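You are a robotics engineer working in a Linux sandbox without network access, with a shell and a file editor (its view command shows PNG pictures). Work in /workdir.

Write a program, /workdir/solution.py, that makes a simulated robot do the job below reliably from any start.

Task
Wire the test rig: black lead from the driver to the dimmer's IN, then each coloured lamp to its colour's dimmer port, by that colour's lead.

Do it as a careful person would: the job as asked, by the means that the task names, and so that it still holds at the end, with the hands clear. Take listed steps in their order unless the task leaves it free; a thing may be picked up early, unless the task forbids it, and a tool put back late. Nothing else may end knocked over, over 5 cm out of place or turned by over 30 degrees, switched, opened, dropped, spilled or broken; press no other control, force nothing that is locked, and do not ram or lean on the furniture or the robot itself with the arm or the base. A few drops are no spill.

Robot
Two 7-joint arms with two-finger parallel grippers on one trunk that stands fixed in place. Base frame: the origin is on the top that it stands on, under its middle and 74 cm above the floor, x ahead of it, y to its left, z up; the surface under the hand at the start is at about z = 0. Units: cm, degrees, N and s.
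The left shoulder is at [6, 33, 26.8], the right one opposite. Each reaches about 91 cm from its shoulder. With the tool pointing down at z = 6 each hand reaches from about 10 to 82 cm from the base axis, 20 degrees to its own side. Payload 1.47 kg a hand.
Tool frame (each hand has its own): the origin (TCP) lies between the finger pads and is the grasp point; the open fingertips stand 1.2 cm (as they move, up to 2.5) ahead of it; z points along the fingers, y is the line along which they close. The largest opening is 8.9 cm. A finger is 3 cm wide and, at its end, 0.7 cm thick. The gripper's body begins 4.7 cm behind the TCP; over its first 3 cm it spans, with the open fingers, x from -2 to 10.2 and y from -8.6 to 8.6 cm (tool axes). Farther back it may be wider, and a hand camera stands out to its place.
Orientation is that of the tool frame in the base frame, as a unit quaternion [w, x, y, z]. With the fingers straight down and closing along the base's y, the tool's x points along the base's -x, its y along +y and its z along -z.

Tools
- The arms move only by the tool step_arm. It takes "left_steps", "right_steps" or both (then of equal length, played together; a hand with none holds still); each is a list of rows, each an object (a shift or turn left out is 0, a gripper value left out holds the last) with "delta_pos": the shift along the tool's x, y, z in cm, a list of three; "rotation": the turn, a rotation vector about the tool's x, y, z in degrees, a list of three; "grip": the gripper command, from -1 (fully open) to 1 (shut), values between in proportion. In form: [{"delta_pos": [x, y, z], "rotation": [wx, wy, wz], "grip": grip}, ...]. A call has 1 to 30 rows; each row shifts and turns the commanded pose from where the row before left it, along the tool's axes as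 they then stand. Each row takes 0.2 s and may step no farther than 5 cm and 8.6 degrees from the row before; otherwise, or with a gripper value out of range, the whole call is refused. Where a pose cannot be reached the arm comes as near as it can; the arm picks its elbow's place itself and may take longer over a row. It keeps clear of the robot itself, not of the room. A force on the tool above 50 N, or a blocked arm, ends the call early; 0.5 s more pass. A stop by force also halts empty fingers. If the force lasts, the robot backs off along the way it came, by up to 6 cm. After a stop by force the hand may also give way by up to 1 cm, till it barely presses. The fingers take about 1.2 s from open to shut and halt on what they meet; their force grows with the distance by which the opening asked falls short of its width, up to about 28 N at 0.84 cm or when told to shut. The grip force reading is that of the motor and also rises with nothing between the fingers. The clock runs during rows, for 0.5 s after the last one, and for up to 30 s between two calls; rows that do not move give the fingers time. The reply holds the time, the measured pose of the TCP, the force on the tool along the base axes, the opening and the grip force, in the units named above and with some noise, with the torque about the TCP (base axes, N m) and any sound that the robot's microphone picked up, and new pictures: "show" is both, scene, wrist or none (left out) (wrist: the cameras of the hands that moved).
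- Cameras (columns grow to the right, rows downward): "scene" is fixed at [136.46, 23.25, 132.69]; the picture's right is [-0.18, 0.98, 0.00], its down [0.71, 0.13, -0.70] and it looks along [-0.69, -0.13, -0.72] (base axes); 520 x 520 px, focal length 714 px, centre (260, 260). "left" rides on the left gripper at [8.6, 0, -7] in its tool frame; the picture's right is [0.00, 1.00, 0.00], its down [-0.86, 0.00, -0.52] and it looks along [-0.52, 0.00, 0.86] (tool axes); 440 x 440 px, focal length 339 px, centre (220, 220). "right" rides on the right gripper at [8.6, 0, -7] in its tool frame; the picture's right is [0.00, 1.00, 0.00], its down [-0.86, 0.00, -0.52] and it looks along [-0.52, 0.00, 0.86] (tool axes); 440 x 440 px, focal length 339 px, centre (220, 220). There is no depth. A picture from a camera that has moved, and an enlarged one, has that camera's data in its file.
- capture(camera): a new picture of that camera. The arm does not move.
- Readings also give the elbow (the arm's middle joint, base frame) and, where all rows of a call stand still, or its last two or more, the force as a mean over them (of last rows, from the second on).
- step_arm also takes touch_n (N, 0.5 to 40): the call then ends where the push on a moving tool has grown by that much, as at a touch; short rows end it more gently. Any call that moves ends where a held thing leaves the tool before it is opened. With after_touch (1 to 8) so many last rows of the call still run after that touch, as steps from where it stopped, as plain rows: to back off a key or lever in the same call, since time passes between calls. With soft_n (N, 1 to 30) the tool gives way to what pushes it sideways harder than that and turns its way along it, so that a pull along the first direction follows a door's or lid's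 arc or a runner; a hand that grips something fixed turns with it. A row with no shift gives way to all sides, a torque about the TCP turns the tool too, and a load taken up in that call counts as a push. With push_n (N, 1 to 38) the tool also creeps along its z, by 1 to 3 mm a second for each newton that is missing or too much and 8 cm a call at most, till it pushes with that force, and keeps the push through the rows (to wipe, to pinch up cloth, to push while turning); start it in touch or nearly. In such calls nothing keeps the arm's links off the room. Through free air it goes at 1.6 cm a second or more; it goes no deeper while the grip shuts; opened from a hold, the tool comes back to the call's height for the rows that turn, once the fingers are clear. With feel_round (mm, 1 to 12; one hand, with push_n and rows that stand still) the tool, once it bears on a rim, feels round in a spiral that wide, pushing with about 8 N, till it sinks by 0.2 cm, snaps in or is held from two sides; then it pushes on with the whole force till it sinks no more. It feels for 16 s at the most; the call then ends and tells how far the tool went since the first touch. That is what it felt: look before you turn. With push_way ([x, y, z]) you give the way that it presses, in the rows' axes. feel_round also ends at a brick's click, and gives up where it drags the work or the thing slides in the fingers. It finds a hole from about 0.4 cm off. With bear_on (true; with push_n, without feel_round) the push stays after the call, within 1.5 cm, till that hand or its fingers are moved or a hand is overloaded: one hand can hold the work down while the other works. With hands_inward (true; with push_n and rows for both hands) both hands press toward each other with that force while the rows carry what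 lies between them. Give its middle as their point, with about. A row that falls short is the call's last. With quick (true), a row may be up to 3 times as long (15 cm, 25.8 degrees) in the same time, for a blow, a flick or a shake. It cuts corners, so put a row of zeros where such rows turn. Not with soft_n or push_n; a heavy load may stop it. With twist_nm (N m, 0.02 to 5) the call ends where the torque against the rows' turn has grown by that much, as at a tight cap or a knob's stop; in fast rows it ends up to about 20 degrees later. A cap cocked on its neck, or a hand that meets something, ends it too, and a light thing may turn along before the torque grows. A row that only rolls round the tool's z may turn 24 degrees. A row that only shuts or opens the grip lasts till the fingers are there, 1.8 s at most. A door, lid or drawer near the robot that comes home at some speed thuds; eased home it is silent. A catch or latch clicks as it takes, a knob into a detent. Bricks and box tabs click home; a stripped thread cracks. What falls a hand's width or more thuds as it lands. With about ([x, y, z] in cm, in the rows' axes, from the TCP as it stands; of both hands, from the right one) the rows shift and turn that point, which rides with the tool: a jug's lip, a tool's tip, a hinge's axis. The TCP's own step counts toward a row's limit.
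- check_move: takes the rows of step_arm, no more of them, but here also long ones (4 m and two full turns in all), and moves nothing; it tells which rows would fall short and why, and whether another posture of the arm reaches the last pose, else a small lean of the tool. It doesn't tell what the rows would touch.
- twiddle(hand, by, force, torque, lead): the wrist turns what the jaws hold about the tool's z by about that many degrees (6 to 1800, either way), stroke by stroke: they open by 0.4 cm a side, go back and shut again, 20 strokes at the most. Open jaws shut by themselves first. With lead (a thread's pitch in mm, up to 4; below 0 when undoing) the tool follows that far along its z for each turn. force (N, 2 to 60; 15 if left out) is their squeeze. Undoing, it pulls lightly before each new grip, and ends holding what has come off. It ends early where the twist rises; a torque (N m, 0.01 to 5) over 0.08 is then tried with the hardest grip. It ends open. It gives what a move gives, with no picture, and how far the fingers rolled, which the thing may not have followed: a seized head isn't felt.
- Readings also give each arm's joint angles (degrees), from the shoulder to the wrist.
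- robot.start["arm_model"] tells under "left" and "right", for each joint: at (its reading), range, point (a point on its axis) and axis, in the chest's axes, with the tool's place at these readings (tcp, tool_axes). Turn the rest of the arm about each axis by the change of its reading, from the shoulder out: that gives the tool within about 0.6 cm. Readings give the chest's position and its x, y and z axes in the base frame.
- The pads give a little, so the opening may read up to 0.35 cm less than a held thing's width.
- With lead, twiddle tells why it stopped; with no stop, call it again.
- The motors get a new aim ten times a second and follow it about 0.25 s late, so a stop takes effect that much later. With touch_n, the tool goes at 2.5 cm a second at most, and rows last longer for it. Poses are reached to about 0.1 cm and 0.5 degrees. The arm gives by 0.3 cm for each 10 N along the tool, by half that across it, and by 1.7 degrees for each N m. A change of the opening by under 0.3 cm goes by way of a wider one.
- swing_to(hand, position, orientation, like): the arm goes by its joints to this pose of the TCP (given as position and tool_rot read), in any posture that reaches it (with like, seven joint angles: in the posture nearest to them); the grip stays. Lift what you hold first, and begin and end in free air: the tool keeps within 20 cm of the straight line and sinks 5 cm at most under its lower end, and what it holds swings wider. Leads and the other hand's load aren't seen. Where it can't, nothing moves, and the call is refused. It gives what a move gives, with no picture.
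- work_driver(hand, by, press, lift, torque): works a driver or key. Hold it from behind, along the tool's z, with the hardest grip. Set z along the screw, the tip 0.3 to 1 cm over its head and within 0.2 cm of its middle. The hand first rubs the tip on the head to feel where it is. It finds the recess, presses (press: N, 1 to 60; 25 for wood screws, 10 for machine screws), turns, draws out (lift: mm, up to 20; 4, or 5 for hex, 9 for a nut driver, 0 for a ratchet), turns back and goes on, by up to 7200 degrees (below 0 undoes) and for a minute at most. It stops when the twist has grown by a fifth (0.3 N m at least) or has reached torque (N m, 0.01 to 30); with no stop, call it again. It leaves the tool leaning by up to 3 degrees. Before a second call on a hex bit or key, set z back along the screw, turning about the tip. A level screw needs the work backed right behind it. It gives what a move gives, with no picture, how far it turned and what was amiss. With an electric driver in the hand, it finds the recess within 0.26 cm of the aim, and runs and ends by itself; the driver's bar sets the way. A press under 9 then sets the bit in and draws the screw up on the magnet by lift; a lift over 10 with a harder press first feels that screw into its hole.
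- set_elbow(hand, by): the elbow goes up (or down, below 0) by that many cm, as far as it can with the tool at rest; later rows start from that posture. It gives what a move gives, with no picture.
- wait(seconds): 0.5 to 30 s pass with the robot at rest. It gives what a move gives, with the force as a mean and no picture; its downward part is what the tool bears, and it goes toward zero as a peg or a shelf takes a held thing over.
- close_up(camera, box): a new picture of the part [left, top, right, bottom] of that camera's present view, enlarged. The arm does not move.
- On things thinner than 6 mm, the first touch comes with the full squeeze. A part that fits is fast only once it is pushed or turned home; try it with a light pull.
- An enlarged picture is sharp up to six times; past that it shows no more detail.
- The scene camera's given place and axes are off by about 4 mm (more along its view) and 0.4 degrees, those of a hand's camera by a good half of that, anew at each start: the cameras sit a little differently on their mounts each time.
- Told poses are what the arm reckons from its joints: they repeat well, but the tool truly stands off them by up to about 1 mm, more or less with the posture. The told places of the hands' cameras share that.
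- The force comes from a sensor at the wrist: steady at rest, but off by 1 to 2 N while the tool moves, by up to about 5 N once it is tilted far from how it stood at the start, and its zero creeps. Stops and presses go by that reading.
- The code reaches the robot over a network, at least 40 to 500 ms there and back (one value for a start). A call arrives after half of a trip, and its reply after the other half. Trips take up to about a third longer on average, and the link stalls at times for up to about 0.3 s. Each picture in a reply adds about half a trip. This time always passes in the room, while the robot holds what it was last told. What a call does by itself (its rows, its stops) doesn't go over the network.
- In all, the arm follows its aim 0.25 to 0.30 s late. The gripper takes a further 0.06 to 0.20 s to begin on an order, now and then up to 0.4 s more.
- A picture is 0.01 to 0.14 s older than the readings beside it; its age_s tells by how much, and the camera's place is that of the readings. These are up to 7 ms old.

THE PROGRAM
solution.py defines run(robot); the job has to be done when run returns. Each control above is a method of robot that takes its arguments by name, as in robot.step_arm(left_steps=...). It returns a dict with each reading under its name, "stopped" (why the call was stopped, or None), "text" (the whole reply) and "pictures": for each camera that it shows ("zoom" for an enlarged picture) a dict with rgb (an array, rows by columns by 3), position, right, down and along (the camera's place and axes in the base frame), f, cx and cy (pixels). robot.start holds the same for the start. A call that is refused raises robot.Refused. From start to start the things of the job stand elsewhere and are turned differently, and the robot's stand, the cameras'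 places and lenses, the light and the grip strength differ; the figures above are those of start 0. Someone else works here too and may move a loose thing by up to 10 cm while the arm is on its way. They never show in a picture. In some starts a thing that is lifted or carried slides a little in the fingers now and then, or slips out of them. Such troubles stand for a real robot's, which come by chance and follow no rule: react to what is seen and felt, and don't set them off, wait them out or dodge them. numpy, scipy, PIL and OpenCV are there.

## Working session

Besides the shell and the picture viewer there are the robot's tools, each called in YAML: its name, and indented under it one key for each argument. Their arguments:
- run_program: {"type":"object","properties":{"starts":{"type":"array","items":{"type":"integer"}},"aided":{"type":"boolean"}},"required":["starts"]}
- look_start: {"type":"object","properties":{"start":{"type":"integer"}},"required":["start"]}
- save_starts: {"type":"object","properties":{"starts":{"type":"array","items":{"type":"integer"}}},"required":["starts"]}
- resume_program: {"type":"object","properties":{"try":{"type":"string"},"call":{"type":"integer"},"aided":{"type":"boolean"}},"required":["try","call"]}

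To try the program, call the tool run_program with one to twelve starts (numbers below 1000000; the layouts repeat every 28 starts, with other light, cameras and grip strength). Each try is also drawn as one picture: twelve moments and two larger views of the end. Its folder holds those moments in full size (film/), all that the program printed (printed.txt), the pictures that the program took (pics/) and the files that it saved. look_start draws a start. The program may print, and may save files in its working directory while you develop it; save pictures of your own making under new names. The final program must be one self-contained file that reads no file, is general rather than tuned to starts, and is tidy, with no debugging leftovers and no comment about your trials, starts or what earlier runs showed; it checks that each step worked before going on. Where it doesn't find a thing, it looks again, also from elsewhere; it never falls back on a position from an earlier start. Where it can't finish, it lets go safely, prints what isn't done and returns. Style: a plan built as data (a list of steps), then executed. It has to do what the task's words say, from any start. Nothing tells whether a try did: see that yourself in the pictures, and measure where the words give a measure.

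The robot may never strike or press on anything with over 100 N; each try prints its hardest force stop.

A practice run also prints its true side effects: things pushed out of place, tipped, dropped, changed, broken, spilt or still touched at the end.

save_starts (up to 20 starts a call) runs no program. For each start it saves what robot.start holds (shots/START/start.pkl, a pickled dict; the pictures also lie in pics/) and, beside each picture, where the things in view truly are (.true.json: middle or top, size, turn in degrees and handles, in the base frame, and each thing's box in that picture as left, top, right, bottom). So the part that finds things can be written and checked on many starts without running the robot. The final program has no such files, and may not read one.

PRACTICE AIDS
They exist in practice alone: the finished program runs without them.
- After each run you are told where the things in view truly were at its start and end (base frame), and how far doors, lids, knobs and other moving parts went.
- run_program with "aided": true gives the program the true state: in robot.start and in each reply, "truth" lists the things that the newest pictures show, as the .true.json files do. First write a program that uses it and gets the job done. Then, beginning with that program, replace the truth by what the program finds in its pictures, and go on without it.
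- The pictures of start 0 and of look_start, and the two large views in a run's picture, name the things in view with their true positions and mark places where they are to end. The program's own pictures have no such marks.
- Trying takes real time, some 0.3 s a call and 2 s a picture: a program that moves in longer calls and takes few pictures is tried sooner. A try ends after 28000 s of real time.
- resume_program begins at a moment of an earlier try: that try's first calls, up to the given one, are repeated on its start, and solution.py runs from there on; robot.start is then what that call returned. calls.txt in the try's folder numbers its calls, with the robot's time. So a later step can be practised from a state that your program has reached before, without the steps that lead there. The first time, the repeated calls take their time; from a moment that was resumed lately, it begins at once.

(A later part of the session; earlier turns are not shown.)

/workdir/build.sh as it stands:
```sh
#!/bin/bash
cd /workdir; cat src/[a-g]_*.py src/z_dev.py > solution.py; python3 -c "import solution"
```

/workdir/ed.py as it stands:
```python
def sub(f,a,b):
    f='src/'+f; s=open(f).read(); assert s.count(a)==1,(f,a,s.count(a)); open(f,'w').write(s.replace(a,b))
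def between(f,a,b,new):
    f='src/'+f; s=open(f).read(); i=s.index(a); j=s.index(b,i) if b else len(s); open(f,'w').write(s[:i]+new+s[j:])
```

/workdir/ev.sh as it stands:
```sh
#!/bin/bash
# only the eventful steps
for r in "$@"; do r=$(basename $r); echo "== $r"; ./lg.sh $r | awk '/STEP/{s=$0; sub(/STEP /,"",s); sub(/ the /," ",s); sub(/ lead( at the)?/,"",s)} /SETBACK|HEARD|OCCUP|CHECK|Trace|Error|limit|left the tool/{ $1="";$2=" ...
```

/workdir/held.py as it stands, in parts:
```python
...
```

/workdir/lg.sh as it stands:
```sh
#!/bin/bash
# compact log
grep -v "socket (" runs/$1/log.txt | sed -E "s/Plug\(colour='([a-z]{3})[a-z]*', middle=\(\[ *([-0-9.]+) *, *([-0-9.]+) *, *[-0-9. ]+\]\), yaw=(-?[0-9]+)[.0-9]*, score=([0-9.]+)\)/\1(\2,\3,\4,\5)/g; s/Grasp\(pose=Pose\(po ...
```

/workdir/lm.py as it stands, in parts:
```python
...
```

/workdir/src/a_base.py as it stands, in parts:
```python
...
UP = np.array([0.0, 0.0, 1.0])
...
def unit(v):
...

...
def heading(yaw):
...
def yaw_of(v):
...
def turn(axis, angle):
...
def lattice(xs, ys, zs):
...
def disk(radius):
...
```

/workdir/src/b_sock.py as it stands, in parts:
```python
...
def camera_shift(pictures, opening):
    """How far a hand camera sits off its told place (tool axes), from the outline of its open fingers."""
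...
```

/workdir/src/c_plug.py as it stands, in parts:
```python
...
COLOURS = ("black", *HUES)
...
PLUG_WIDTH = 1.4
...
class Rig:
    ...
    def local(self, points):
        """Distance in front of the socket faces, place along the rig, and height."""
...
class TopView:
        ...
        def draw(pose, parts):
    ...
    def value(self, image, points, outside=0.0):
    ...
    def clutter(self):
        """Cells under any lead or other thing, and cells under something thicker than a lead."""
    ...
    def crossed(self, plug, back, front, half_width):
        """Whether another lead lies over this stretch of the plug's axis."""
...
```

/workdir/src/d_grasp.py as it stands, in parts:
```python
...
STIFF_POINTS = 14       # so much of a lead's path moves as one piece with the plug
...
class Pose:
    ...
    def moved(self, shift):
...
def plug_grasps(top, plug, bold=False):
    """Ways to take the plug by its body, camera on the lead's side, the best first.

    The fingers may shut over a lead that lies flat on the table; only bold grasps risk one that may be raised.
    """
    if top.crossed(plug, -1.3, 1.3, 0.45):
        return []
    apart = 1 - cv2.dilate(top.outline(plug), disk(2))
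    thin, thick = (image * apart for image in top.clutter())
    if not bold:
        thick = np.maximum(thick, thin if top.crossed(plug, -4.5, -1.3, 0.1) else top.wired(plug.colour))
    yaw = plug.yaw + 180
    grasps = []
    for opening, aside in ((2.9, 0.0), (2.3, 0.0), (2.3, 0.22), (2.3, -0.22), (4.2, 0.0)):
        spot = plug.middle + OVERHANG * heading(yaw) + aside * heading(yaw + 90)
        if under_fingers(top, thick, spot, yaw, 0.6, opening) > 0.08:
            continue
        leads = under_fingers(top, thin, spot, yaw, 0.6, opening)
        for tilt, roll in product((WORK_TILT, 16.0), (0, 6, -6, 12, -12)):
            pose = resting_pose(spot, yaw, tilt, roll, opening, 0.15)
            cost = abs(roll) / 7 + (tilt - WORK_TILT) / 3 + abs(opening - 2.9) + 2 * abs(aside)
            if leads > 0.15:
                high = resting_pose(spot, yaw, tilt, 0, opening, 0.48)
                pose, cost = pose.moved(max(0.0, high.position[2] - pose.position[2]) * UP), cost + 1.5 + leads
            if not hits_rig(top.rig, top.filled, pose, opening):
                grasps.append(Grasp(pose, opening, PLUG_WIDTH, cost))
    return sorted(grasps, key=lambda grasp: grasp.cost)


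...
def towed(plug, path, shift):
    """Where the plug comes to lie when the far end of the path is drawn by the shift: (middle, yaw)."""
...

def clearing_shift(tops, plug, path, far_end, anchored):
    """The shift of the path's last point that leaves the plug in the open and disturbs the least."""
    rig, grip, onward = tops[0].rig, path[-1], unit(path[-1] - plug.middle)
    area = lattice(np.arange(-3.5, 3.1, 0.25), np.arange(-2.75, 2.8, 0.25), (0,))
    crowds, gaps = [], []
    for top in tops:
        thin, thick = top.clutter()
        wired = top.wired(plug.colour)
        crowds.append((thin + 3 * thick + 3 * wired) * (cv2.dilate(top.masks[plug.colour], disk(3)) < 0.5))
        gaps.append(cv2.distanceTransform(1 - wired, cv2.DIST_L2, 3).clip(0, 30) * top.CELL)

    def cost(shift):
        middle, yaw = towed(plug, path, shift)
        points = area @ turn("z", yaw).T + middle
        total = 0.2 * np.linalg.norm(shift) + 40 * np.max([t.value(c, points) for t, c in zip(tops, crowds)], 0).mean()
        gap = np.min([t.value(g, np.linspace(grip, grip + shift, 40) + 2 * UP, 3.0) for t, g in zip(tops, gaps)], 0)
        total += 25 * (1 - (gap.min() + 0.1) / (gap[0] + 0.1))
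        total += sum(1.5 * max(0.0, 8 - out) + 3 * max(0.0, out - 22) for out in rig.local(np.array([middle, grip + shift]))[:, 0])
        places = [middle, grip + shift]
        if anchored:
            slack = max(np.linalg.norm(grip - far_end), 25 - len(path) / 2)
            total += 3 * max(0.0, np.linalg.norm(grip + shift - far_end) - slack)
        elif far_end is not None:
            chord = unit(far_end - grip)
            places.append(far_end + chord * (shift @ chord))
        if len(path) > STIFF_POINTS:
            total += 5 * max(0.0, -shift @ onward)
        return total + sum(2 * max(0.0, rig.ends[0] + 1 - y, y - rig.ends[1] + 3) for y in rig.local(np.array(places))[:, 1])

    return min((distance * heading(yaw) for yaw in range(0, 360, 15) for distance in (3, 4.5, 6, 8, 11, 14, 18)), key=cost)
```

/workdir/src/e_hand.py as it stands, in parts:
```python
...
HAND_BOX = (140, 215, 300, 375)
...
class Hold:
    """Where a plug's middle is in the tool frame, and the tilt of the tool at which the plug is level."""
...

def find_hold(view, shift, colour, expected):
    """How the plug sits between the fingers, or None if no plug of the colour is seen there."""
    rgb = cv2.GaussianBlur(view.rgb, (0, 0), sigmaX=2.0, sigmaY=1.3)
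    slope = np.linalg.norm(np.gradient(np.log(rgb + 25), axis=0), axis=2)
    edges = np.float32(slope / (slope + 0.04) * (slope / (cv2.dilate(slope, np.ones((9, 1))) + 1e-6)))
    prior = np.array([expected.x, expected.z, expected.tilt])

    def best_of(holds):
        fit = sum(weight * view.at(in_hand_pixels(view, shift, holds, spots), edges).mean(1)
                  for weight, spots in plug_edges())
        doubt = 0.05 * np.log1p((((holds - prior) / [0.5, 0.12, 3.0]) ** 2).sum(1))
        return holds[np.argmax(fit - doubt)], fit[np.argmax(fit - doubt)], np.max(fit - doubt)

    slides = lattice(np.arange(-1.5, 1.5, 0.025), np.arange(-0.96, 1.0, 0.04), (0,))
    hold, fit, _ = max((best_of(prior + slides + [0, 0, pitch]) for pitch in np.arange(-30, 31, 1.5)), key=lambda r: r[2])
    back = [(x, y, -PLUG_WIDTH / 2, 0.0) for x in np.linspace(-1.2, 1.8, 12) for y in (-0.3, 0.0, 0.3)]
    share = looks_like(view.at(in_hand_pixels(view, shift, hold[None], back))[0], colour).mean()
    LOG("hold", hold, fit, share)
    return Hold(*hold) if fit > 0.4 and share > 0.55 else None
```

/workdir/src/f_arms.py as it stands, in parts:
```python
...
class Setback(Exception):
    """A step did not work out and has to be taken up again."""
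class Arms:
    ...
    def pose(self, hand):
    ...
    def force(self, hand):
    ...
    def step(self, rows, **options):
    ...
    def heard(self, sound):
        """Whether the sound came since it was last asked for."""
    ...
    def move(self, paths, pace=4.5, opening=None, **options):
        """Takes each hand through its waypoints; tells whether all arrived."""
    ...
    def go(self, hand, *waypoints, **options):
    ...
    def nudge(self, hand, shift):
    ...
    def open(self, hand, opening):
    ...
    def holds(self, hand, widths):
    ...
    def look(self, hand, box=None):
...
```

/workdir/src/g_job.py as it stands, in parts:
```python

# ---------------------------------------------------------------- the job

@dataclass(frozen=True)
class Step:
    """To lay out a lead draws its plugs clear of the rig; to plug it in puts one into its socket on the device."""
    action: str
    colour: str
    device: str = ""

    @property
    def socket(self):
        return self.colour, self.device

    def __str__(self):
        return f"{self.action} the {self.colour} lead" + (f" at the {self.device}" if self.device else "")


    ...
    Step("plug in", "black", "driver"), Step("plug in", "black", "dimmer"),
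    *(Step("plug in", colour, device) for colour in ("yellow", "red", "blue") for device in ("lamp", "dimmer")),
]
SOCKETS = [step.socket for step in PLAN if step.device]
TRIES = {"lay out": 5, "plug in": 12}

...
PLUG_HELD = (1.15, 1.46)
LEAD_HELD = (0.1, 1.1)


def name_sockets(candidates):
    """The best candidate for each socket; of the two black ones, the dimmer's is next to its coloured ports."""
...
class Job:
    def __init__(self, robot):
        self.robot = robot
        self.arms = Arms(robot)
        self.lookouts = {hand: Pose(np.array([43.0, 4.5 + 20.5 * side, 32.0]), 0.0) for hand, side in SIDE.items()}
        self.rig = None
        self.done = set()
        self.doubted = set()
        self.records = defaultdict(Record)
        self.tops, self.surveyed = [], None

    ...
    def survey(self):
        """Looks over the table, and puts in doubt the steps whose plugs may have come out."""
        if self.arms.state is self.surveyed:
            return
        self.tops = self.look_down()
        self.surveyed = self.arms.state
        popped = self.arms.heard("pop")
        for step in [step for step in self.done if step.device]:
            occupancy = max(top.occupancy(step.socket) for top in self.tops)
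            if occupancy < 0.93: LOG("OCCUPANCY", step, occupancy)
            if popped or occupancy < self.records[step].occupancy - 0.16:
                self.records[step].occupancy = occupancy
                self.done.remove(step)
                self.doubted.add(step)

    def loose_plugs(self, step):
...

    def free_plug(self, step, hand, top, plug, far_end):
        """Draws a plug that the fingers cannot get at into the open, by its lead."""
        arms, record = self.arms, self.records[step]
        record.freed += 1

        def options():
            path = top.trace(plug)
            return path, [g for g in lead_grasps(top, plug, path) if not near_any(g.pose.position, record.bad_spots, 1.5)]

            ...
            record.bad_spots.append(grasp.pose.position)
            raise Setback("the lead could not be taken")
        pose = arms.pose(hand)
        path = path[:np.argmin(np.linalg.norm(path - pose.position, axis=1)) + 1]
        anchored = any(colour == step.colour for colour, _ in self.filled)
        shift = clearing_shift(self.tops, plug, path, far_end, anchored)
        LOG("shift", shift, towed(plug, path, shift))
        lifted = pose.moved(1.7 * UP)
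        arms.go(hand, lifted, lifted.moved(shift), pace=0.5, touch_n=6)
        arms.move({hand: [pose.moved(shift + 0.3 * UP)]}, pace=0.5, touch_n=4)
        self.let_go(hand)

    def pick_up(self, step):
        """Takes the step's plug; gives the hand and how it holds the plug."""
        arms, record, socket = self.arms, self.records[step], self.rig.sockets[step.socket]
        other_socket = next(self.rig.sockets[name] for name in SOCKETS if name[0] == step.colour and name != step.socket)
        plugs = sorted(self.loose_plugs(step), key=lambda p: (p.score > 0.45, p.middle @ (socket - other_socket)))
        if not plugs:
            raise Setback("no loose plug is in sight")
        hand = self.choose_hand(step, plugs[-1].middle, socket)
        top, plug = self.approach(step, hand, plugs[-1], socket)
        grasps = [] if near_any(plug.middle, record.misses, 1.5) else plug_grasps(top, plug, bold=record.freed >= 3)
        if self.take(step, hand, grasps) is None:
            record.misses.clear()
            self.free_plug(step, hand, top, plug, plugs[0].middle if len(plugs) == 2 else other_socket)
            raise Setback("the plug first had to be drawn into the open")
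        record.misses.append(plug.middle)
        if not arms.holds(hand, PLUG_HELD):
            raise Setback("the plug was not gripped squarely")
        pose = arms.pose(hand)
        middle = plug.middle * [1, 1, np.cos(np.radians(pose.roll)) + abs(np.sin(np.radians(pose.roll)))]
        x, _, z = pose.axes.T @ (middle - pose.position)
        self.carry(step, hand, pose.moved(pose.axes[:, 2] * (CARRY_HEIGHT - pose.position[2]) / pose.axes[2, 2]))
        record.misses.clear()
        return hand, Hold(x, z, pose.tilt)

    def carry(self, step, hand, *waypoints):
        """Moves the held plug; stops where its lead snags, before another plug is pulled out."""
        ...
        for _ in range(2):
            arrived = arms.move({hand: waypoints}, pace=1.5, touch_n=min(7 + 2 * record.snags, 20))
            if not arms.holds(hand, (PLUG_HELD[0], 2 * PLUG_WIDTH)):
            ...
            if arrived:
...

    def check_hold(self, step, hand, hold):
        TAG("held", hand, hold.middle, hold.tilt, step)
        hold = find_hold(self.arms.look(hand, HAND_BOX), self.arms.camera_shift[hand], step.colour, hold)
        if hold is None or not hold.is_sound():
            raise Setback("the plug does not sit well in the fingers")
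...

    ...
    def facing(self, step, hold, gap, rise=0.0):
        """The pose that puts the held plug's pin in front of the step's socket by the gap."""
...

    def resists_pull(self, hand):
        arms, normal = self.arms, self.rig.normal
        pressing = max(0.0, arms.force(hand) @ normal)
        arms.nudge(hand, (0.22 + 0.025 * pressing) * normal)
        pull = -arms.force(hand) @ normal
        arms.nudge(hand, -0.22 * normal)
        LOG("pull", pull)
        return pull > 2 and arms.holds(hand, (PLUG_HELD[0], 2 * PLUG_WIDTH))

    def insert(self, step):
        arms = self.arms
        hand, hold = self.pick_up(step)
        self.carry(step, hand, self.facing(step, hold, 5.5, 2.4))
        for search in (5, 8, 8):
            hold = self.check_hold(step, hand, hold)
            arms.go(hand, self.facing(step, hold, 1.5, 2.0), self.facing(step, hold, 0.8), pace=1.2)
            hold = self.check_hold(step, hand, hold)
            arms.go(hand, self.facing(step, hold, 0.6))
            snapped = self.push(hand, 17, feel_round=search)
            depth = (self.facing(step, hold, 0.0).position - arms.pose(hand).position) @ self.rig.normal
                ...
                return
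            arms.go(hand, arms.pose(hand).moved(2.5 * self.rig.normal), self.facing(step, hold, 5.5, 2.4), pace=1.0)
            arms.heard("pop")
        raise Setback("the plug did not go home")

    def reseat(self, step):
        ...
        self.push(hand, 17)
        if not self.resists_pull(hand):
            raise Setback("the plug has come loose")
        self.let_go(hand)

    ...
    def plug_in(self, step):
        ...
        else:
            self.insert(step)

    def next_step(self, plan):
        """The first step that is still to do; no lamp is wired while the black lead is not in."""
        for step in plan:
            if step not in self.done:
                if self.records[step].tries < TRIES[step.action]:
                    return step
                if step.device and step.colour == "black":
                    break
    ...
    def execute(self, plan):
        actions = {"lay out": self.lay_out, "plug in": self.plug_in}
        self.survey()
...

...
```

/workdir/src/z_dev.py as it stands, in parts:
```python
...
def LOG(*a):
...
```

```bash
cd /workdir && cat ends.py; cat calls.py; cat slides.py | head -30
```

```text
import pickle,sys,numpy as np,cv2
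from solution import View
from lm import pics
ims=[]
for run in sys.argv[1:]:
    run,_,k=run.partition(':'); P=pics('runs/'+run); 
    V=[View(p) for t,p in (P[int(k):int(k)+2] if k else P[-2:])]
    X,Yg=np.meshgrid(np.arange(18,52,0.125),np.arange(-40,48,0.125),indexing='ij'); G=np.stack([X,Yg,0*X+1.0],-1)
    a,b=sorted(V,key=lambda v:v.origin[1]); im=np.uint8(np.where((Yg<4.7)[...,None],a.sample(G),b.sample(G))).copy()
    cv2.putText(im,run+' '+k,(5,260),0,0.6,(255,0,255),2); ims.append(im)
if len(ims)%2: ims.append(ims[0]*0)
cv2.imwrite('v/a.png',np.vstack([np.hstack(ims[i:i+2]) for i in range(0,len(ims),2)])[:,:,::-1])
import pickle,sys,numpy as np
from scipy.spatial.transform import Rotation as Ro
log=pickle.load(open('runs/'+sys.argv[1]+'/log.pkl','rb')); a,b=map(int,sys.argv[2:4])
for t,r in log:
    if a<=r['n']<=b and r['call'] in('step_arm','swing_to','wait','set_elbow'):
        for h in('left','right'):
            if h+'_steps' in r['kw'] or r['kw'].get('hand')==h:
                w,x,y,z=r[h+'_tool_rot']; e=(Ro.from_quat([x,y,z,w])*Ro.from_euler('x',180,degrees=True)).as_euler('ZXY',degrees=True).round().astype(int)
                print(r['n'],t,h[0],r[h+'_position'],e,'F',r[h+'_force'],'w',r[h+'_gripper_width'],r.get('heard') or '',(r['stopped'] or '')[8:60], *( [np.int32(r[h+'_joint angles']),r[h+'_elbow']] if len(sys.argv)>4 else []))
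import sys,numpy as np
from held import items
cur=[];n=0
def flush():
    if not cur: return
    run,c,dev,held,tilt=cur[0][:5]; M=np.array([x[5] for x in cur])
    if np.ptp(M[:,:3],axis=0).max()>0.2 or np.ptp(M[:,3])>3 or abs(M[:,0]-held[0]).max()>0.35 or abs(M[:,2]-held[2]).max()>0.2 or abs(M[:,3]).max()>4:
        print(run[-11:],cur[0][6],c[:3],dev[:3],f'[{held[0]:.2f} {held[2]:.2f} t{tilt:.0f}]',*[f'({m[0]:.2f} {m[1]:.2f} {m[2]:.2f} {m[3]:+.0f})' for m in M])
for run,r,tag,h,held,tilt,c,dev,p,R,x in items(sys.argv[1:]):
    if tag=='held0': flush(); cur=[]; n+=1
    if x: cur.append((run,c,dev,held,tilt,[*(R.T@(x['centre']-p)),x['tilt']-90],r['n']))
flush(); print(n)
```

```bash
cd /workdir && cat > track.py <<'E'
import pickle,numpy as np,sys
log=pickle.load(open('runs/'+sys.argv[1]+'/log.pkl','rb')); colour=sys.argv[2]; y=float(sys.argv[3])
last=None
for t,r in log:
    for x in r.get('truth') or []:
        if x['name']==colour+' plug' and abs(x['centre'][1]-y)<1.5 and x['centre'][0]<29:
            k=(x['centre'],x.get('tilt'),x.get('yaw'))
            if k!=last: print(r['n'],t,k)
            last=k
E
python3 track.py 014_start34 yellow 37.5; python3 calls.py 014_start34 98 102; python3 calls.py 014_start34 184 190;  python3 calls.py 014_start34 206 210; python3 calls.py 014_start34 222 225
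```

```text
96 insert ([27.2, 37.5, 4.3], 90, 85.0)
98 insert ([27.2, 37.7, 4.3], 90, 85.0)
99 push ([25.6, 37.5, 4.4], 85, 145.0)
100 resists_pull ([25.6, 37.5, 4.4], 85, 141.0)
101 resists_pull ([25.6, 37.5, 4.4], 85, 144.0)
102 let_go ([25.6, 37.5, 4.3], 88, 115.0)
104 survey ([25.6, 37.5, 4.2], 89, 105.0)
112 take ([25.6, 37.5, 4.2], 89, 104.0)
113 free_plug ([25.6, 37.5, 4.2], 89, 102.0)
115 let_go ([25.6, 37.5, 4.2], 89, 101.0)
126 free_plug ([25.6, 37.5, 4.2], 89, 100.0)
127 free_plug ([25.6, 37.5, 4.2], 89, 99.0)
139 free_plug ([25.6, 37.5, 4.2], 89, 98.0)
140 free_plug ([25.6, 37.5, 4.2], 89, 97.0)
152 carry ([25.6, 37.5, 4.2], 90, 96.0)
153 carry ([25.6, 37.5, 4.2], 90, 95.0)
155 insert ([25.6, 37.5, 4.2], 90, 94.0)
158 push ([25.6, 37.5, 4.2], 90, 93.0)
161 let_go ([25.6, 37.5, 4.2], 90, 92.0)
172 free_plug ([25.6, 37.5, 4.2], 90, 91.0)
186 carry ([25.6, 37.3, 4.2], 91, 77.0)
188 insert ([25.6, 37.3, 4.2], 91, 78.0)
191 push ([25.6, 37.3, 4.2], 90, 78.0)
207 free_plug ([25.6, 37.0, 4.2], 90, 77.0)
209 put_down ([25.6, 37.0, 4.2], 90, 74.0)
210 let_go ([25.7, 37.1, 4.2], 90, 74.0)
211 let_go ([25.7, 37.3, 4.2], 91, 77.0)
222 take ([25.7, 37.3, 4.2], 91, 78.0)
223 free_plug ([25.7, 36.9, 4.1], 91, 59.0)
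225 put_down ([25.7, 36.9, 4.1], 92, 59.0)
226 let_go ([25.8, 37.2, 4.2], 91, 70.0)
227 let_go ([25.8, 37.3, 4.2], 91, 74.0)
237 take ([25.8, 37.3, 4.2], 91, 75.0)
238 take ([25.8, 37.3, 4.2], 91, 76.0)
240 free_plug ([25.8, 37.4, 4.2], 91, 76.0)
251 take ([25.8, 37.4, 4.2], 91, 77.0)
98 insert l [27.94, 37.65, 6.82] [0 0 5] F [0.1, -0.3, 0.2] w 1.4  
99 push l [26.12, 37.61, 6.93] [ 0 -2  0] F [1.4, -0.3, 0.1] w 1.4 snap in row 10 (left hand): it sank and bears again, or i
100 resists_pull l [26.15, 37.61, 6.9] [ 0 -2  1] F [-3.6, -1.1, 3.8] w 1.4  
101 resists_pull l [26.12, 37.61, 6.92] [ 0 -2  1] F [-0.5, -0.2, 1.2] w 1.4  
102 let_go l [26.12, 37.6, 6.91] [ 0 -2  1] F [0.0, -0.2, 0.2] w 2.41  
184 take r [44.83, -3.67, 3.16] [92  0  5] F [0.7, -0.2, 0.6] w 1.4  
185 carry r [44.79, -3.21, 8.43] [92  0  5] F [0.4, -0.3, -0.4] w 1.4  
186 carry r [33.14, -27.59, 9.23] [0 0 5] F [0.0, 1.0, -0.2] w 1.4  
188 insert r [28.48, -27.64, 6.9] [1 0 4] F [0.6, 0.6, -0.4] w 1.4  
190 insert r [28.2, -27.66, 6.67] [1 0 5] F [0.1, 0.4, -0.3] w 1.4  
206 take l [32.55, 16.97, 2.81] [-135  -14    0] F [0.6, 0.0, 0.1] w 0.79  
207 free_plug l [36.12, 16.26, 4.47] [-135  -15    0] F [-1.0, 3.1, 0.1] w 0.79  in row 14 (left hand): the force on the tool changed
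208 put_down l [36.08, 16.21, 4.44] [-135  -14    0] F [-0.7, 4.0, 0.3] w 0.79  
209 put_down l [36.1, 16.3, 3.06] [-135  -15    0] F [-1.5, 4.7, 0.9] w 0.79  
210 let_go l [36.05, 16.41, 3.0] [-135  -15    0] F [0.3, -0.4, 0.0] w 1.76  
222 take l [34.45, 15.38, 2.87] [-90   1   0] F [1.3, -0.4, 2.2] w 0.36  
223 free_plug l [34.3, 13.47, 4.34] [-89   0   1] F [-0.7, 3.1, 0.7] w 0.4  in row 11 (left hand): the force on the tool changed
224 put_down l [34.38, 13.51, 4.45] [-90   0   0] F [-0.8, 3.0, 0.4] w 0.4  
225 put_down l [34.26, 13.58, 3.05] [-90   0   1] F [-1.4, 4.4, 1.6] w 0.4  
```

```bash
cd /workdir && python3 - <<'E'
from ed import *
# leads touching the plug may be raised
sub('d_grasp.py','''        thick = np.maximum(thick, thin if top.crossed(plug, -4.5, -1.3, 0.1) else top.wired(plug.colour))
''','''        leaned_on = top.crossed(plug, -4.5, -1.3, 0.1) or top.crossed(plug, -1.3, 1.5, 0.75)
        thick = np.maximum(thick, thin if leaned_on else top.wired(plug.colour))
''')
# shift: keep the drawn lead off other things as well
between('d_grasp.py','def clearing_shift(','\n\n# ------' if False else None,'''def clearing_shift(tops, plug, path, far_end, anchored):
    """The shift of the path's last point that leaves the plug in the open and disturbs the least."""
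    rig, grip, onward = tops[0].rig, path[-1], unit(path[-1] - plug.middle)
    plug_room = lattice(np.arange(-3.5, 3.1, 0.25), np.arange(-2.75, 2.8, 0.25), (0,))
    lead_room = lattice(np.arange(-2, 10.1, 0.25), np.arange(-1.75, 1.8, 0.25), (0,)) @ turn("z", yaw_of(onward)).T + grip
    crowds, gaps = [], []
    for top in tops:
        thin, thick = top.clutter()
        wired = top.wired(plug.colour)
        crowds.append((thin + 3 * thick + 3 * wired) * (cv2.dilate(top.masks[plug.colour], disk(3)) < 0.5))
        gaps.append(cv2.distanceTransform(1 - wired, cv2.DIST_L2, 3).clip(0, 30) * top.CELL)

    def crowding(points):
        return np.max([top.value(crowd, points) for top, crowd in zip(tops, crowds)], 0).mean()

    def cost(shift):
        middle, yaw = towed(plug, path, shift)
        total = 0.2 * np.linalg.norm(shift)
        total += 40 * crowding(plug_room @ turn("z", yaw).T + middle) + 15 * crowding(lead_room + shift)
        gap = np.min([t.value(g, np.linspace(grip, grip + shift, 40) + 2 * UP, 3.0) for t, g in zip(tops, gaps)], 0)
        total += 25 * (1 - (gap.min() + 0.1) / (gap[0] + 0.1))
        places = [middle, grip + shift]
        total += sum(2.5 * max(0.0, 7.2 - out) + 3 * max(0.0, out - 22) for out in rig.local(np.array(places))[:, 0])
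        if anchored:
            slack = max(np.linalg.norm(grip - far_end), 25 - len(path) / 2)
            total += 3 * max(0.0, np.linalg.norm(grip + shift - far_end) - slack)
        elif far_end is not None:
            chord = unit(far_end - grip)
            places.append(far_end + chord * (shift @ chord))
        if len(path) > STIFF_POINTS:
            total += 5 * max(0.0, -shift @ onward)
        return total + sum(2 * max(0.0, rig.ends[0] + 1 - y, y - rig.ends[1] + 3) for y in rig.local(np.array(places))[:, 1])

    distances = (3, 3.75, 4.5, 6, 8, 11, 14, 18)
    return min((distance * heading(yaw) for yaw in range(0, 360, 15) for distance in distances), key=cost)
''')
sub('e_hand.py','''def find_hold(view, shift, colour, expected):
    """How the plug sits between the fingers, or None if no plug of the colour is seen there."""''','''def find_hold(view, shift, colour, expected, least_share):
    """How the plug sits between the fingers, or None unless that share of its back is seen there in its colour."""''')
sub('e_hand.py','share > 0.55','share > least_share')
sub('g_job.py','''        hold = find_hold(self.arms.look(hand, HAND_BOX), self.arms.camera_shift[hand], step.colour, hold)
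''','''        least_share = 0.8 if self.records[step].tries < 6 else 0.55
        hold = find_hold(self.arms.look(hand, HAND_BOX), self.arms.camera_shift[hand], step.colour, hold, least_share)
''')
sub('g_job.py','''    def check_hold(self, step, hand, hold):
''','''    def check_hold(self, step, hand, hold):
        """Looks how the plug sits in the fingers now; a lead caught on top of it is put up with only at the last."""
''')
sub('g_job.py','''        record.misses.clear()
        return hand, Hold(x, z, pose.tilt)
''','''        hold = self.check_hold(step, hand, Hold(x, z, pose.tilt))
        record.misses.clear()
        return hand, hold
''')
# strain
sub('g_job.py','''    """To lay out a lead draws its plugs clear of the rig; to plug it in puts one into its socket on the device."""
''','''    """One step of the plan.

    To lay out a lead draws its plugs clear of the rig; to plug it in puts one into its socket on the device;
    to secure it presses its plugs home again if a snag has tugged at the wiring since they went in.
    """
''')
sub('g_job.py','''for device in ("lamp", "dimmer")),
]''','''for device in ("lamp", "dimmer")),
    *(Step("secure", colour) for colour in COLOURS),
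]''')
sub('g_job.py','"plug in": 12}','"plug in": 12, "secure": 1}')
sub('g_job.py','''        self.doubted = set()
''','''        self.doubted = set()
        self.strained = set()
''')
sub('g_job.py','''                self.done.remove(step)
                self.doubted.add(step)
''','''                self.doubt(step)

    def doubt(self, step):
        self.done.remove(step)
        self.doubted.add(step)
''')
sub('g_job.py','''        arms.go(hand, lifted, lifted.moved(shift), pace=0.5, touch_n=6)
''','''        if not self.draw(hand, [lifted, lifted.moved(shift)], 0.5, 6):
            raise Setback("the lead could not be drawn into the open")
''')
sub('g_job.py','''    def free_plug(self''','''    def draw(self, hand, waypoints, pace, limit):
        """Moves a hand that holds a lead, unless the pull grows by the limit; tells whether it arrived."""
        arrived = self.arms.move({hand: waypoints}, pace=pace, touch_n=limit)
        if self.arms.state["stopped"] or np.linalg.norm(self.arms.force(hand)[:2]) > 3.5:
            self.strained |= self.filled
        return arrived

    def free_plug(self''')
sub('g_job.py','''arms.move({hand: waypoints}, pace=1.5, touch_n=min(7 + 2 * record.snags, 20))''','''self.draw(hand, waypoints, 1.5, min(7 + 2 * record.snags, 20))''')
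sub('g_job.py','''            self.insert(step)

''','''            self.insert(step)
        self.strained.discard(step.socket)

    def secure(self, step):
        for plugged in [s for s in self.done if s.colour == step.colour and s.socket in self.strained]:
            self.records[plugged].tries = 0
            self.doubt(plugged)

''')
sub('g_job.py','''"plug in": self.plug_in}''','''"plug in": self.plug_in, "secure": self.secure}''')
E
cat >> src/z_dev.py <<'E'
_secure = Job.secure
def _secure2(s, step):
    if FORCE_SECURE: s.strained |= {n for n in s.filled if n[0] == step.colour}
    _secure(s, step)
Job.secure = _secure2
FORCE_SECURE = True
E
./build.sh; python3 -c "import solution"; tail -5 src/d_grasp.py
```

```text
            total += 5 * max(0.0, -shift @ onward)
        return total + sum(2 * max(0.0, rig.ends[0] + 1 - y, y - rig.ends[1] + 3) for y in rig.local(np.array(places))[:, 1])

    distances = (3, 3.75, 4.5, 6, 8, 11, 14, 18)
    return min((distance * heading(yaw) for yaw in range(0, 360, 15) for distance in distances), key=cost)
```

run_program:
  starts: [62,59,64,65]
  aided: true

```text
start 62: the program ran to its end; ended at 997 s after 660 calls; force stops 0; side effects: none; picture: runs/015_start62/film.png
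truly, at the start (base frame, cm): blue lead middle [46.1, 9.6, 0.2]; blue plug middle [46.9, -9.9, 0.7], turned -71.0 degrees; blue plug middle [45.3, 29.0, 0.7], turned 105.0 degrees; black lead middle [41.5, 0.0, 0.2]; black plug middle [45.3, -19.1, 0.7], turned -60.0 degrees; black plug middle [37.6, 19.1, 0.7], turned 118.0 degrees; yellow lead middle [36.8, 4.2, 0.2]; yellow plug middle [39.7, -21.7, 0.7], turned -82.0 degrees; yellow plug middle [33.8, 30.0, 0.7], turned 117.0 degrees; red lead middle [27.6, 11.4, 0.2]; red plug middle [27.9, -14.6, 0.7], turned -95.0 degrees; red plug middle [27.2, 37.3, 0.7], turned 89.0 degrees
truly, at the end (base frame, cm): blue lead middle [35.6, 18.2, 2.2]; blue plug middle [25.6, 12.2, 4.3], turned -175.0 degrees; blue plug middle [25.6, 24.5, 4.3], turned -147.0 degrees; black lead middle [35.4, -9.1, 2.1]; black plug middle [25.6, -15.0, 4.3], turned 161.0 degrees; black plug middle [25.6, -2.2, 4.3], turned -169.0 degrees; yellow lead middle [42.6, 20.3, 0.2]; yellow plug middle [31.7, 2.5, 0.7], turned -124.0 degrees; yellow plug middle [32.2, 37.7, 0.7], turned 174.0 degrees; red lead middle [35.6, -9.4, 1.8]; red plug middle [25.6, -27.5, 4.2], turned -80.0 degrees; red plug middle [25.6, 7.4, 4.2], turned -85.0 degrees
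Not done: plug in the black lead at the driver (the plug has come loose).
Not done: plug in the black lead at the dimmer (the plug has come loose).
Not done: plug in the yellow lead at the lamp (the plug has come loose).
Not done: plug in the yellow lead at the dimmer (the plug has come loose).
Not done: plug in the red lead at the lamp (the plug first had to be drawn into the open).
Not done: plug in the red lead at the dimmer (the plug first had to be drawn into the open).
Not done: plug in the blue lead at the lamp (its turn did not come).
Not done: plug in the blue lead at the dimmer (its turn did not come).

start 59: the program ran to its end; ended at 889 s after 602 calls; force stops 0; side effects: none; picture: runs/015_start59/film.png
truly, at the start (base frame, cm): blue lead middle [39.6, 21.3, 0.2]; blue plug middle [42.6, 2.0, 0.7], turned -64.0 degrees; blue plug middle [36.5, 40.5, 0.7], turned 112.0 degrees; black lead middle [44.9, 2.7, 0.2]; black plug middle [43.3, -16.7, 0.7], turned -76.0 degrees; black plug middle [46.4, 22.1, 0.7], turned 102.0 degrees; yellow lead middle [36.5, -1.0, 0.2]; yellow plug middle [37.1, -27.0, 0.7], turned -88.0 degrees; yellow plug middle [35.9, 24.9, 0.7], turned 112.0 degrees; red lead middle [30.7, -3.4, 0.2]; red plug middle [29.4, -29.3, 0.7], turned -99.0 degrees; red plug middle [31.9, 22.6, 0.7], turned 85.0 degrees
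truly, at the end (base frame, cm): blue lead middle [35.6, 18.2, 2.2]; blue plug middle [25.6, 12.2, 4.3], turned 179.0 degrees; blue plug middle [25.6, 24.5, 4.3], turned -136.0 degrees; black lead middle [35.5, -8.2, 2.2]; black plug middle [25.6, -15.0, 4.3], turned -177.0 degrees; black plug middle [25.6, -2.2, 4.3], turned 179.0 degrees; yellow lead middle [42.5, 21.8, 0.3]; yellow plug middle [33.3, 0.4, 0.9], turned -136.0 degrees; yellow plug middle [32.0, 37.7, 0.7], turned 151.0 degrees; red lead middle [35.6, -9.9, 1.4]; red plug middle [25.6, -27.5, 4.2], turned 173.0 degrees; red plug middle [25.6, 7.4, 4.2], turned 86.0 degrees
Not done: plug in the black lead at the driver (the plug has come loose).
Not done: plug in the black lead at the dimmer (the plug first had to be drawn into the open).
Not done: plug in the yellow lead at the lamp (the plug has come loose).
Not done: plug in the yellow lead at the dimmer (the plug has come loose).
Not done: plug in the red lead at the lamp (its turn did not come).
Not done: plug in the red lead at the dimmer (its turn did not come).
Not done: plug in the blue lead at the lamp (its turn did not come).
Not done: plug in the blue lead at the dimmer (its turn did not come).

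start 64: the program ran to its end; ended at 1011 s after 583 calls; force stops 0; side effects: none; picture: runs/015_start64/film.png
truly, at the start (base frame, cm): blue lead middle [44.1, 16.1, 0.2]; blue plug middle [44.5, -3.3, 0.7], turned -72.0 degrees; blue plug middle [43.6, 35.6, 0.7], turned 104.0 degrees; black lead middle [41.2, -3.7, 0.2]; black plug middle [40.6, -23.2, 0.7], turned -73.0 degrees; black plug middle [41.8, 15.8, 0.7], turned 105.0 degrees; yellow lead middle [27.6, 12.9, 0.2]; yellow plug middle [27.1, -13.1, 0.7], turned -90.0 degrees; yellow plug middle [27.9, 38.9, 0.7], turned 110.0 degrees; red lead middle [30.9, -1.4, 0.2]; red plug middle [29.5, -27.3, 0.7], turned -99.0 degrees; red plug middle [32.1, 24.6, 0.7], turned 85.0 degrees
truly, at the end (base frame, cm): blue lead middle [35.6, 18.2, 2.2]; blue plug middle [25.6, 12.2, 4.3], turned -147.0 degrees; blue plug middle [25.6, 24.5, 4.2], turned -146.0 degrees; black lead middle [33.5, -5.1, 2.8]; black plug middle [25.6, -15.0, 4.3], turned 169.0 degrees; black plug middle [25.6, -2.2, 4.2], turned 147.0 degrees; yellow lead middle [40.8, 19.9, 0.5]; yellow plug middle [29.2, 2.1, 1.1], turned 135.0 degrees; yellow plug middle [31.9, 37.7, 0.7], turned 135.0 degrees; red lead middle [35.6, -10.0, 1.5]; red plug middle [25.6, -27.5, 4.2], turned -176.0 degrees; red plug middle [25.6, 7.4, 4.2], turned -179.0 degrees
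Not done: plug in the black lead at the driver (the plug has come loose).
Not done: plug in the black lead at the dimmer (the plug has come loose).
Not done: plug in the yellow lead at the lamp (the plug has come loose).
Not done: plug in the yellow lead at the dimmer (the plug has come loose).
Not done: plug in the red lead at the lamp (its turn did not come).
Not done: plug in the red lead at the dimmer (its turn did not come).
Not done: plug in the blue lead at the lamp (its turn did not come).
Not done: plug in the blue lead at the dimmer (its turn did not come).

start 65: the program ran to its end; ended at 1090 s after 636 calls; force stops 0; side effects: none; picture: runs/015_start65/film.png
truly, at the start (base frame, cm): blue lead middle [44.9, 2.5, 0.2]; blue plug middle [43.0, -16.9, 0.7], turned -79.0 degrees; blue plug middle [46.9, 21.9, 0.7], turned 97.0 degrees; black lead middle [37.5, 0.2, 0.2]; black plug middle [37.6, -19.3, 0.7], turned -73.0 degrees; black plug middle [37.4, 19.7, 0.7], turned 105.0 degrees; yellow lead middle [33.9, -3.5, 0.3]; yellow plug middle [36.2, -29.3, 0.7], turned -108.0 degrees; yellow plug middle [30.9, 22.4, 0.7], turned 126.0 degrees; red lead middle [33.5, 9.7, 0.2]; red plug middle [29.1, -15.7, 0.7], turned -100.0 degrees; red plug middle [38.2, 35.1, 0.7], turned 83.0 degrees
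truly, at the end (base frame, cm): blue lead middle [35.6, 18.2, 2.2]; blue plug middle [25.6, 12.2, 4.3], turned 160.0 degrees; blue plug middle [25.6, 24.5, 4.2], turned -168.0 degrees; black lead middle [35.4, -9.1, 2.2]; black plug middle [25.6, -15.0, 4.3], turned 178.0 degrees; black plug middle [25.6, -2.2, 4.3], turned -172.0 degrees; yellow lead middle [42.5, 21.9, 0.2]; yellow plug middle [31.9, 2.5, 0.7], turned -125.0 degrees; yellow plug middle [32.0, 37.6, 0.7], turned 151.0 degrees; red lead middle [35.9, -9.9, 1.8]; red plug middle [25.6, -27.5, 4.2], turned -71.0 degrees; red plug middle [25.6, 7.4, 4.2], turned 90.0 degrees
Not done: plug in the black lead at the driver (the plug has come loose).
Not done: plug in the black lead at the dimmer (the plug has come loose).
Not done: plug in the yellow lead at the lamp (the plug has come loose).
Not done: plug in the yellow lead at the dimmer (the plug has come loose).
Not done: plug in the red lead at the lamp (the plug first had to be drawn into the open).
Not done: plug in the red lead at the dimmer (the plug first had to be drawn into the open).
Not done: plug in the blue lead at the lamp (its turn did not come).
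Not done: plug in the blue lead at the dimmer (its turn did not come).
```

```bash
cd /workdir && for r in 015_start62 015_start59; do ./lg.sh $r | awk '/secure the black/{f=1} f' | head -32 | grep -v "hold\|down\|survey\|close"| cut -c1-110; done; n=$(./lg.sh 015_start59 | grep -m1 "secure the black" | sed -E 's/\[([0-9]+).*/\1/'); python3 calls.py 015_start59 $n $((n+12))
```

```text
[293 p88 t463] STEP secure the black lead
[293 p88 t463] STEP plug in the black lead at the driver
[297 p88 t475] push None [15.4 -0.5 -0.4] []
[299 p88 t476] pull -0.70
[299 p88 t476] SETBACK the plug has come loose
[300 p88 t479] HEARD pop
[306 p90 t486] STEP plug in the black lead at the driver
[309 p91 t488] grasp right [ 32.73, -15.01, 2.75]), y1.5, t5.0, r0), o2.9, width=1.4, c0.0)
[312 p91 t493] width 1.41 27.9
[320 p94 t506] push snap [ 1.4 -1. -0.2] [[-0.88, 0.01, 0.03]]
[320 p94 t506] depth 1.58
[322 p94 t507] pull 4.89
[327 p96 t512] OCCUPANCY plug in the black lead at the driver 0.91
[327 p96 t512] STEP plug in the black lead at the dimmer
[331 p96 t522] push None [17.5 -2.9 -0.3] []
[333 p96 t524] pull -4.99
[333 p96 t524] SETBACK the plug has come loose
[334 p96 t526] HEARD pop
[340 p98 t533] STEP plug in the black lead at the driver
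[344 p98 t544] push None [17.2 -4.2 -1. ] []
[346 p98 t546] pull -0.39
[346 p98 t546] SETBACK the plug has come loose
[347 p98 t548] HEARD pop
[353 p100 t555] STEP plug in the black lead at the driver
[222 p67 t338] STEP secure the black lead
[222 p67 t338] STEP plug in the black lead at the driver
[226 p67 t348] push None [16.4 -4. -0.3] []
[228 p67 t350] pull -1.39
[228 p67 t350] SETBACK the plug has come loose
[229 p67 t352] HEARD pop
[235 p69 t359] STEP plug in the black lead at the driver
[238 p70 t362] grasp right [ 32.82, -15.38, 2.75]), y6.74, t5.0, r0), o2.9, width=1.4, c0.0)
[241 p70 t367] width 1.4 25.7
[249 p73 t381] push snap [ 2.2 -0.1 -0.9] [[-0.96, 0.0, -0.08]]
[249 p73 t381] depth 1.75
[251 p73 t382] pull 4.18
[256 p75 t387] STEP plug in the black lead at the dimmer
[260 p75 t397] push None [17. -3.2 -0.4] []
[262 p75 t398] pull -4.89
[262 p75 t398] SETBACK the plug has come loose
[263 p75 t400] HEARD pop
[269 p77 t407] STEP plug in the black lead at the driver
[273 p77 t417] push None [16.6 -6.6 -0.5] []
[275 p77 t419] pull -1.59
[275 p77 t419] SETBACK the plug has come loose
[276 p77 t421] HEARD pop
[282 p79 t427] STEP plug in the black lead at the driver
[285 p80 t430] grasp right [ 32.8 , -14.91, 2.75]), y0.0, t5.0, r0), o2.9, width=1.4, c0.0)
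223 reseat l [43.19, 37.63, 32.04] [0 0 0] F [-0.2, 0.0, 0.4] w 2.91  
223 reseat r [26.85, -14.97, 13.34] [0 0 5] F [0.6, 0.4, -0.3] w 2.88  
224 reseat r [26.99, -14.94, 6.27] [0 0 5] F [0.8, -0.1, 0.0] w 2.88  
225 reseat r [26.97, -14.95, 6.28] [0 0 5] F [1.1, 0.0, -0.3] w 1.4  
226 push r [26.86, -14.97, 6.31] [0 0 4] F [16.4, -4.0, -0.3] w 1.4  
227 resists_pull r [26.92, -15.0, 6.25] [0 0 5] F [1.4, -0.7, 0.7] w 1.4  
228 resists_pull r [26.9, -15.0, 6.27] [0 0 5] F [6.2, -1.9, -0.6] w 1.4  
229 put_down r [33.13, -14.97, 6.15] [0 0 5] F [0.8, 0.0, -0.4] w 1.4 pop 
230 put_down r [33.33, -14.98, 2.97] [1 0 4] F [0.7, 0.3, -0.2] w 1.4  
231 let_go r [33.32, -14.99, 2.97] [1 0 4] F [1.0, 0.2, -0.1] w 2.39  
232 let_go r [34.04, -14.83, 12.0] [1 0 4] F [0.4, 0.3, -0.6] w 2.39  
233 survey l [43.19, 25.57, 32.01] [0 0 0] F [-0.4, 0.3, 0.7] w 2.91  
233 survey r [43.44, -15.52, 31.98] [0 0 0] F [0.3, -0.1, -0.5] w 2.88  
```

```bash
cd /workdir && python3 - <<'E'
from ed import *
between('g_job.py','    def resists_pull(self, hand):','    def insert(self, step):','''    def resists_pull(self, hand):
        """Tries the held plug with a light pull, and eases off again."""
        arms, normal = self.arms, self.rig.normal
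        start, pull = arms.pose(hand).position, -arms.force(hand) @ normal
        for _ in range(4):
            arms.nudge(hand, GIVE * (TEST_PULL + 1.5 - pull) * normal)
            pull = -arms.force(hand) @ normal
            if pull > TEST_PULL:
                break
        drawn = (arms.pose(hand).position - start) @ normal
        arms.nudge(hand, -GIVE * (pull + 1) * normal)
        LOG("pull", pull, drawn, _)
        return pull > TEST_PULL and drawn < 0.4 and arms.holds(hand, (PLUG_HELD[0], 2 * PLUG_WIDTH))

    def withdraw(self, hand):
        self.arms.go(hand, self.arms.pose(hand).moved(2.5 * self.rig.normal), pace=1.0)
        self.arms.heard("pop")

''')
sub('g_job.py','''            arms.go(hand, arms.pose(hand).moved(2.5 * self.rig.normal), self.facing(step, hold, 5.5, 2.4), pace=1.0)
            arms.heard("pop")
''','''            self.withdraw(hand)
            arms.go(hand, self.facing(step, hold, 5.5, 2.4), pace=1.0)
''')
sub('g_job.py','''        if not self.resists_pull(hand):
            raise''','''        if not self.resists_pull(hand):
            self.withdraw(hand)
            raise''')
sub('g_job.py','''LEAD_HELD = (0.1, 1.1)
''','''LEAD_HELD = (0.1, 1.1)
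TEST_PULL = 2.5
GIVE = 0.04     # cm by which arm and fingers yield for each newton
''')
E
./build.sh; python3 -c "import solution"
```

```text
(no output)
```

run_program:
  starts: [34,59,64]
  aided: true

```text
start 34: the program ran to its end; ended at 778 s after 436 calls; force stops 0; side effects: none; picture: runs/016_start34/film.png
truly, at the start (base frame, cm): blue lead middle [46.1, 9.6, 0.2]; blue plug middle [46.9, -9.9, 0.7], turned -71.0 degrees; blue plug middle [45.3, 29.0, 0.7], turned 105.0 degrees; black lead middle [41.5, 0.0, 0.2]; black plug middle [45.3, -19.1, 0.7], turned -60.0 degrees; black plug middle [37.6, 19.1, 0.7], turned 118.0 degrees; yellow lead middle [36.8, 4.2, 0.2]; yellow plug middle [39.7, -21.7, 0.7], turned -82.0 degrees; yellow plug middle [33.8, 30.0, 0.7], turned 117.0 degrees; red lead middle [27.6, 11.4, 0.2]; red plug middle [27.9, -14.6, 0.7], turned -95.0 degrees; red plug middle [27.2, 37.3, 0.7], turned 89.0 degrees
truly, at the end (base frame, cm): blue lead middle [35.6, 18.3, 2.2]; blue plug middle [25.6, 12.2, 4.3], turned 161.0 degrees; blue plug middle [25.5, 24.5, 4.2], turned 148.0 degrees; black lead middle [35.4, -8.2, 1.8]; black plug middle [25.6, -15.0, 4.2], turned -109.0 degrees; black plug middle [25.6, -2.2, 4.1], turned -24.0 degrees; yellow lead middle [35.5, 19.7, 1.6]; yellow plug middle [25.5, 2.6, 4.2], turned -12.0 degrees; yellow plug middle [25.5, 37.5, 4.2], turned 49.0 degrees; red lead middle [35.8, -10.1, 1.8]; red plug middle [25.6, -27.5, 4.2], turned -128.0 degrees; red plug middle [25.6, 7.4, 4.3], turned 162.0 degrees
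The rig is wired.

start 59: the program ran to its end; ended at 473 s after 311 calls; force stops 0; side effects: none; picture: runs/016_start59/film.png
truly, at the start (base frame, cm): blue lead middle [39.6, 21.3, 0.2]; blue plug middle [42.6, 2.0, 0.7], turned -64.0 degrees; blue plug middle [36.5, 40.5, 0.7], turned 112.0 degrees; black lead middle [44.9, 2.7, 0.2]; black plug middle [43.3, -16.7, 0.7], turned -76.0 degrees; black plug middle [46.4, 22.1, 0.7], turned 102.0 degrees; yellow lead middle [36.5, -1.0, 0.2]; yellow plug middle [37.1, -27.0, 0.7], turned -88.0 degrees; yellow plug middle [35.9, 24.9, 0.7], turned 112.0 degrees; red lead middle [30.7, -3.4, 0.2]; red plug middle [29.4, -29.3, 0.7], turned -99.0 degrees; red plug middle [31.9, 22.6, 0.7], turned 85.0 degrees
truly, at the end (base frame, cm): blue lead middle [35.6, 18.2, 2.2]; blue plug middle [25.5, 12.2, 4.3], turned 169.0 degrees; blue plug middle [25.5, 24.5, 4.3], turned -152.0 degrees; black lead middle [35.4, -8.2, 2.1]; black plug middle [25.6, -15.0, 4.2], turned -155.0 degrees; black plug middle [25.6, -2.2, 4.3], turned -179.0 degrees; yellow lead middle [35.7, 20.1, 1.7]; yellow plug middle [25.6, 2.6, 4.3], turned -168.0 degrees; yellow plug middle [25.5, 37.5, 4.2], turned 136.0 degrees; red lead middle [35.7, -10.0, 1.7]; red plug middle [25.6, -27.5, 4.3], turned -170.0 degrees; red plug middle [25.6, 7.4, 4.3], turned 165.0 degrees
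The rig is wired.

start 64: the program ran to its end; ended at 564 s after 309 calls; force stops 0; side effects: none; picture: runs/016_start64/film.png
truly, at the start (base frame, cm): blue lead middle [44.1, 16.1, 0.2]; blue plug middle [44.5, -3.3, 0.7], turned -72.0 degrees; blue plug middle [43.6, 35.6, 0.7], turned 104.0 degrees; black lead middle [41.2, -3.7, 0.2]; black plug middle [40.6, -23.2, 0.7], turned -73.0 degrees; black plug middle [41.8, 15.8, 0.7], turned 105.0 degrees; yellow lead middle [27.6, 12.9, 0.2]; yellow plug middle [27.1, -13.1, 0.7], turned -90.0 degrees; yellow plug middle [27.9, 38.9, 0.7], turned 110.0 degrees; red lead middle [30.9, -1.4, 0.2]; red plug middle [29.5, -27.3, 0.7], turned -99.0 degrees; red plug middle [32.1, 24.6, 0.7], turned 85.0 degrees
truly, at the end (base frame, cm): blue lead middle [35.6, 18.2, 2.2]; blue plug middle [25.6, 12.2, 4.2], turned -177.0 degrees; blue plug middle [25.6, 24.5, 4.3], turned -147.0 degrees; black lead middle [33.7, -4.6, 3.0]; black plug middle [25.6, -15.0, 4.2], turned 168.0 degrees; black plug middle [25.5, -2.2, 4.2], turned 150.0 degrees; yellow lead middle [35.3, 19.1, 1.7]; yellow plug middle [25.6, 2.6, 4.3], turned 168.0 degrees; yellow plug middle [25.5, 37.5, 4.3], turned -156.0 degrees; red lead middle [35.6, -10.3, 1.6]; red plug middle [25.6, -27.5, 4.2], turned -170.0 degrees; red plug middle [25.6, 7.4, 4.3], turned 179.0 degrees
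The rig is wired.
```

```bash
cd /workdir; ./ev.sh runs/016_*; grep -h " pull " runs/016_*/log.txt | awk '{printf "%s/%s/%s ",$5,$6,$7}'; echo; for r in runs/016_*; do awk '/secure the black/{f=1} f' $r/log.txt | grep -c "push snap"; done; grep -h " hold " runs/016_*/log.txt | awk '{print $NF}' | sort | uniq -c; python3 story.py 016_start34 0 345
```

```text
== 016_start34
[20 p11 t30] lay out red: FREED
[33 p14 t56] lay out red: FREED
[109 p35 t192] plug in yellow dimmer: the lead could not be taken
[118 p38 t207] plug in yellow dimmer: FREED
[154 p48 t274] plug in red lamp: the plug was not gripped squarely
[167 p51 t294] plug in red lamp: FREED
[201 p60 t355] plug in red dimmer: FREED
[216 p64 t387] plug in red dimmer: FREED
[231 p68 t420] plug in red dimmer: FREED
[246 p72 t448] plug in red dimmer: the plug was not gripped squarely
[259 p75 t468] plug in red dimmer: FREED
== 016_start59
[20 p11 t25] lay out red: FREED
[96 p32 t148] plug in yellow dimmer: FREED
[172 p53 t259] plug in blue lamp:   OCCUPANCY plug in the black lead at the driver 0.91
[288 p77 t439] plug in blue lamp:   OCCUPANCY plug in the black lead at the driver 0.91
[299 p79 t455] plug in blue dimmer:   OCCUPANCY plug in the black lead at the driver 0.91
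== 016_start64
[20 p11 t30] lay out red: FREED
[33 p14 t54] lay out yellow: FREED
4.68/0.00/0 3.09/0.00/0 5.38/0.01/0 2.89/0.01/0 3.38/0.00/0 4.09/0.00/0 3.89/0.02/0 4.31/0.02/1 4.67/0.06/1 3.58/0.06/2 3.36/0.07/2 4.22/0.05/1 4.03/0.07/2 4.87/0.02/2 2.93/0.07/1 4.92/0.05/0 4.69/0.00/0 3.49/0.00/0 3.79/0.01/0 3.80/0.00/0 3.89/0.01/0 4.29/0.00/0 3.90/0.00/0 3.49/0.07/2 2.59/0.05/0 4.00/0.04/1 5.08/0.09/2 3.10/0.05/0 4.59/0.06/1 2.79/0.03/1 3.09/0.05/0 3.29/0.05/0 4.88/0.00/0 3.39/0.00/0 3.58/0.01/0 2.99/0.00/0 3.18/0.01/0 4.10/0.01/0 4.81/0.00/0 3.60/0.02/1 2.61/0.03/0 3.41/0.05/1 3.79/0.07/2 3.77/0.05/1 5.08/0.07/1 2.70/0.05/0 3.50/0.07/0 5.69/0.06/0 
0
0
0
      4 0.94
     68 1.0
```

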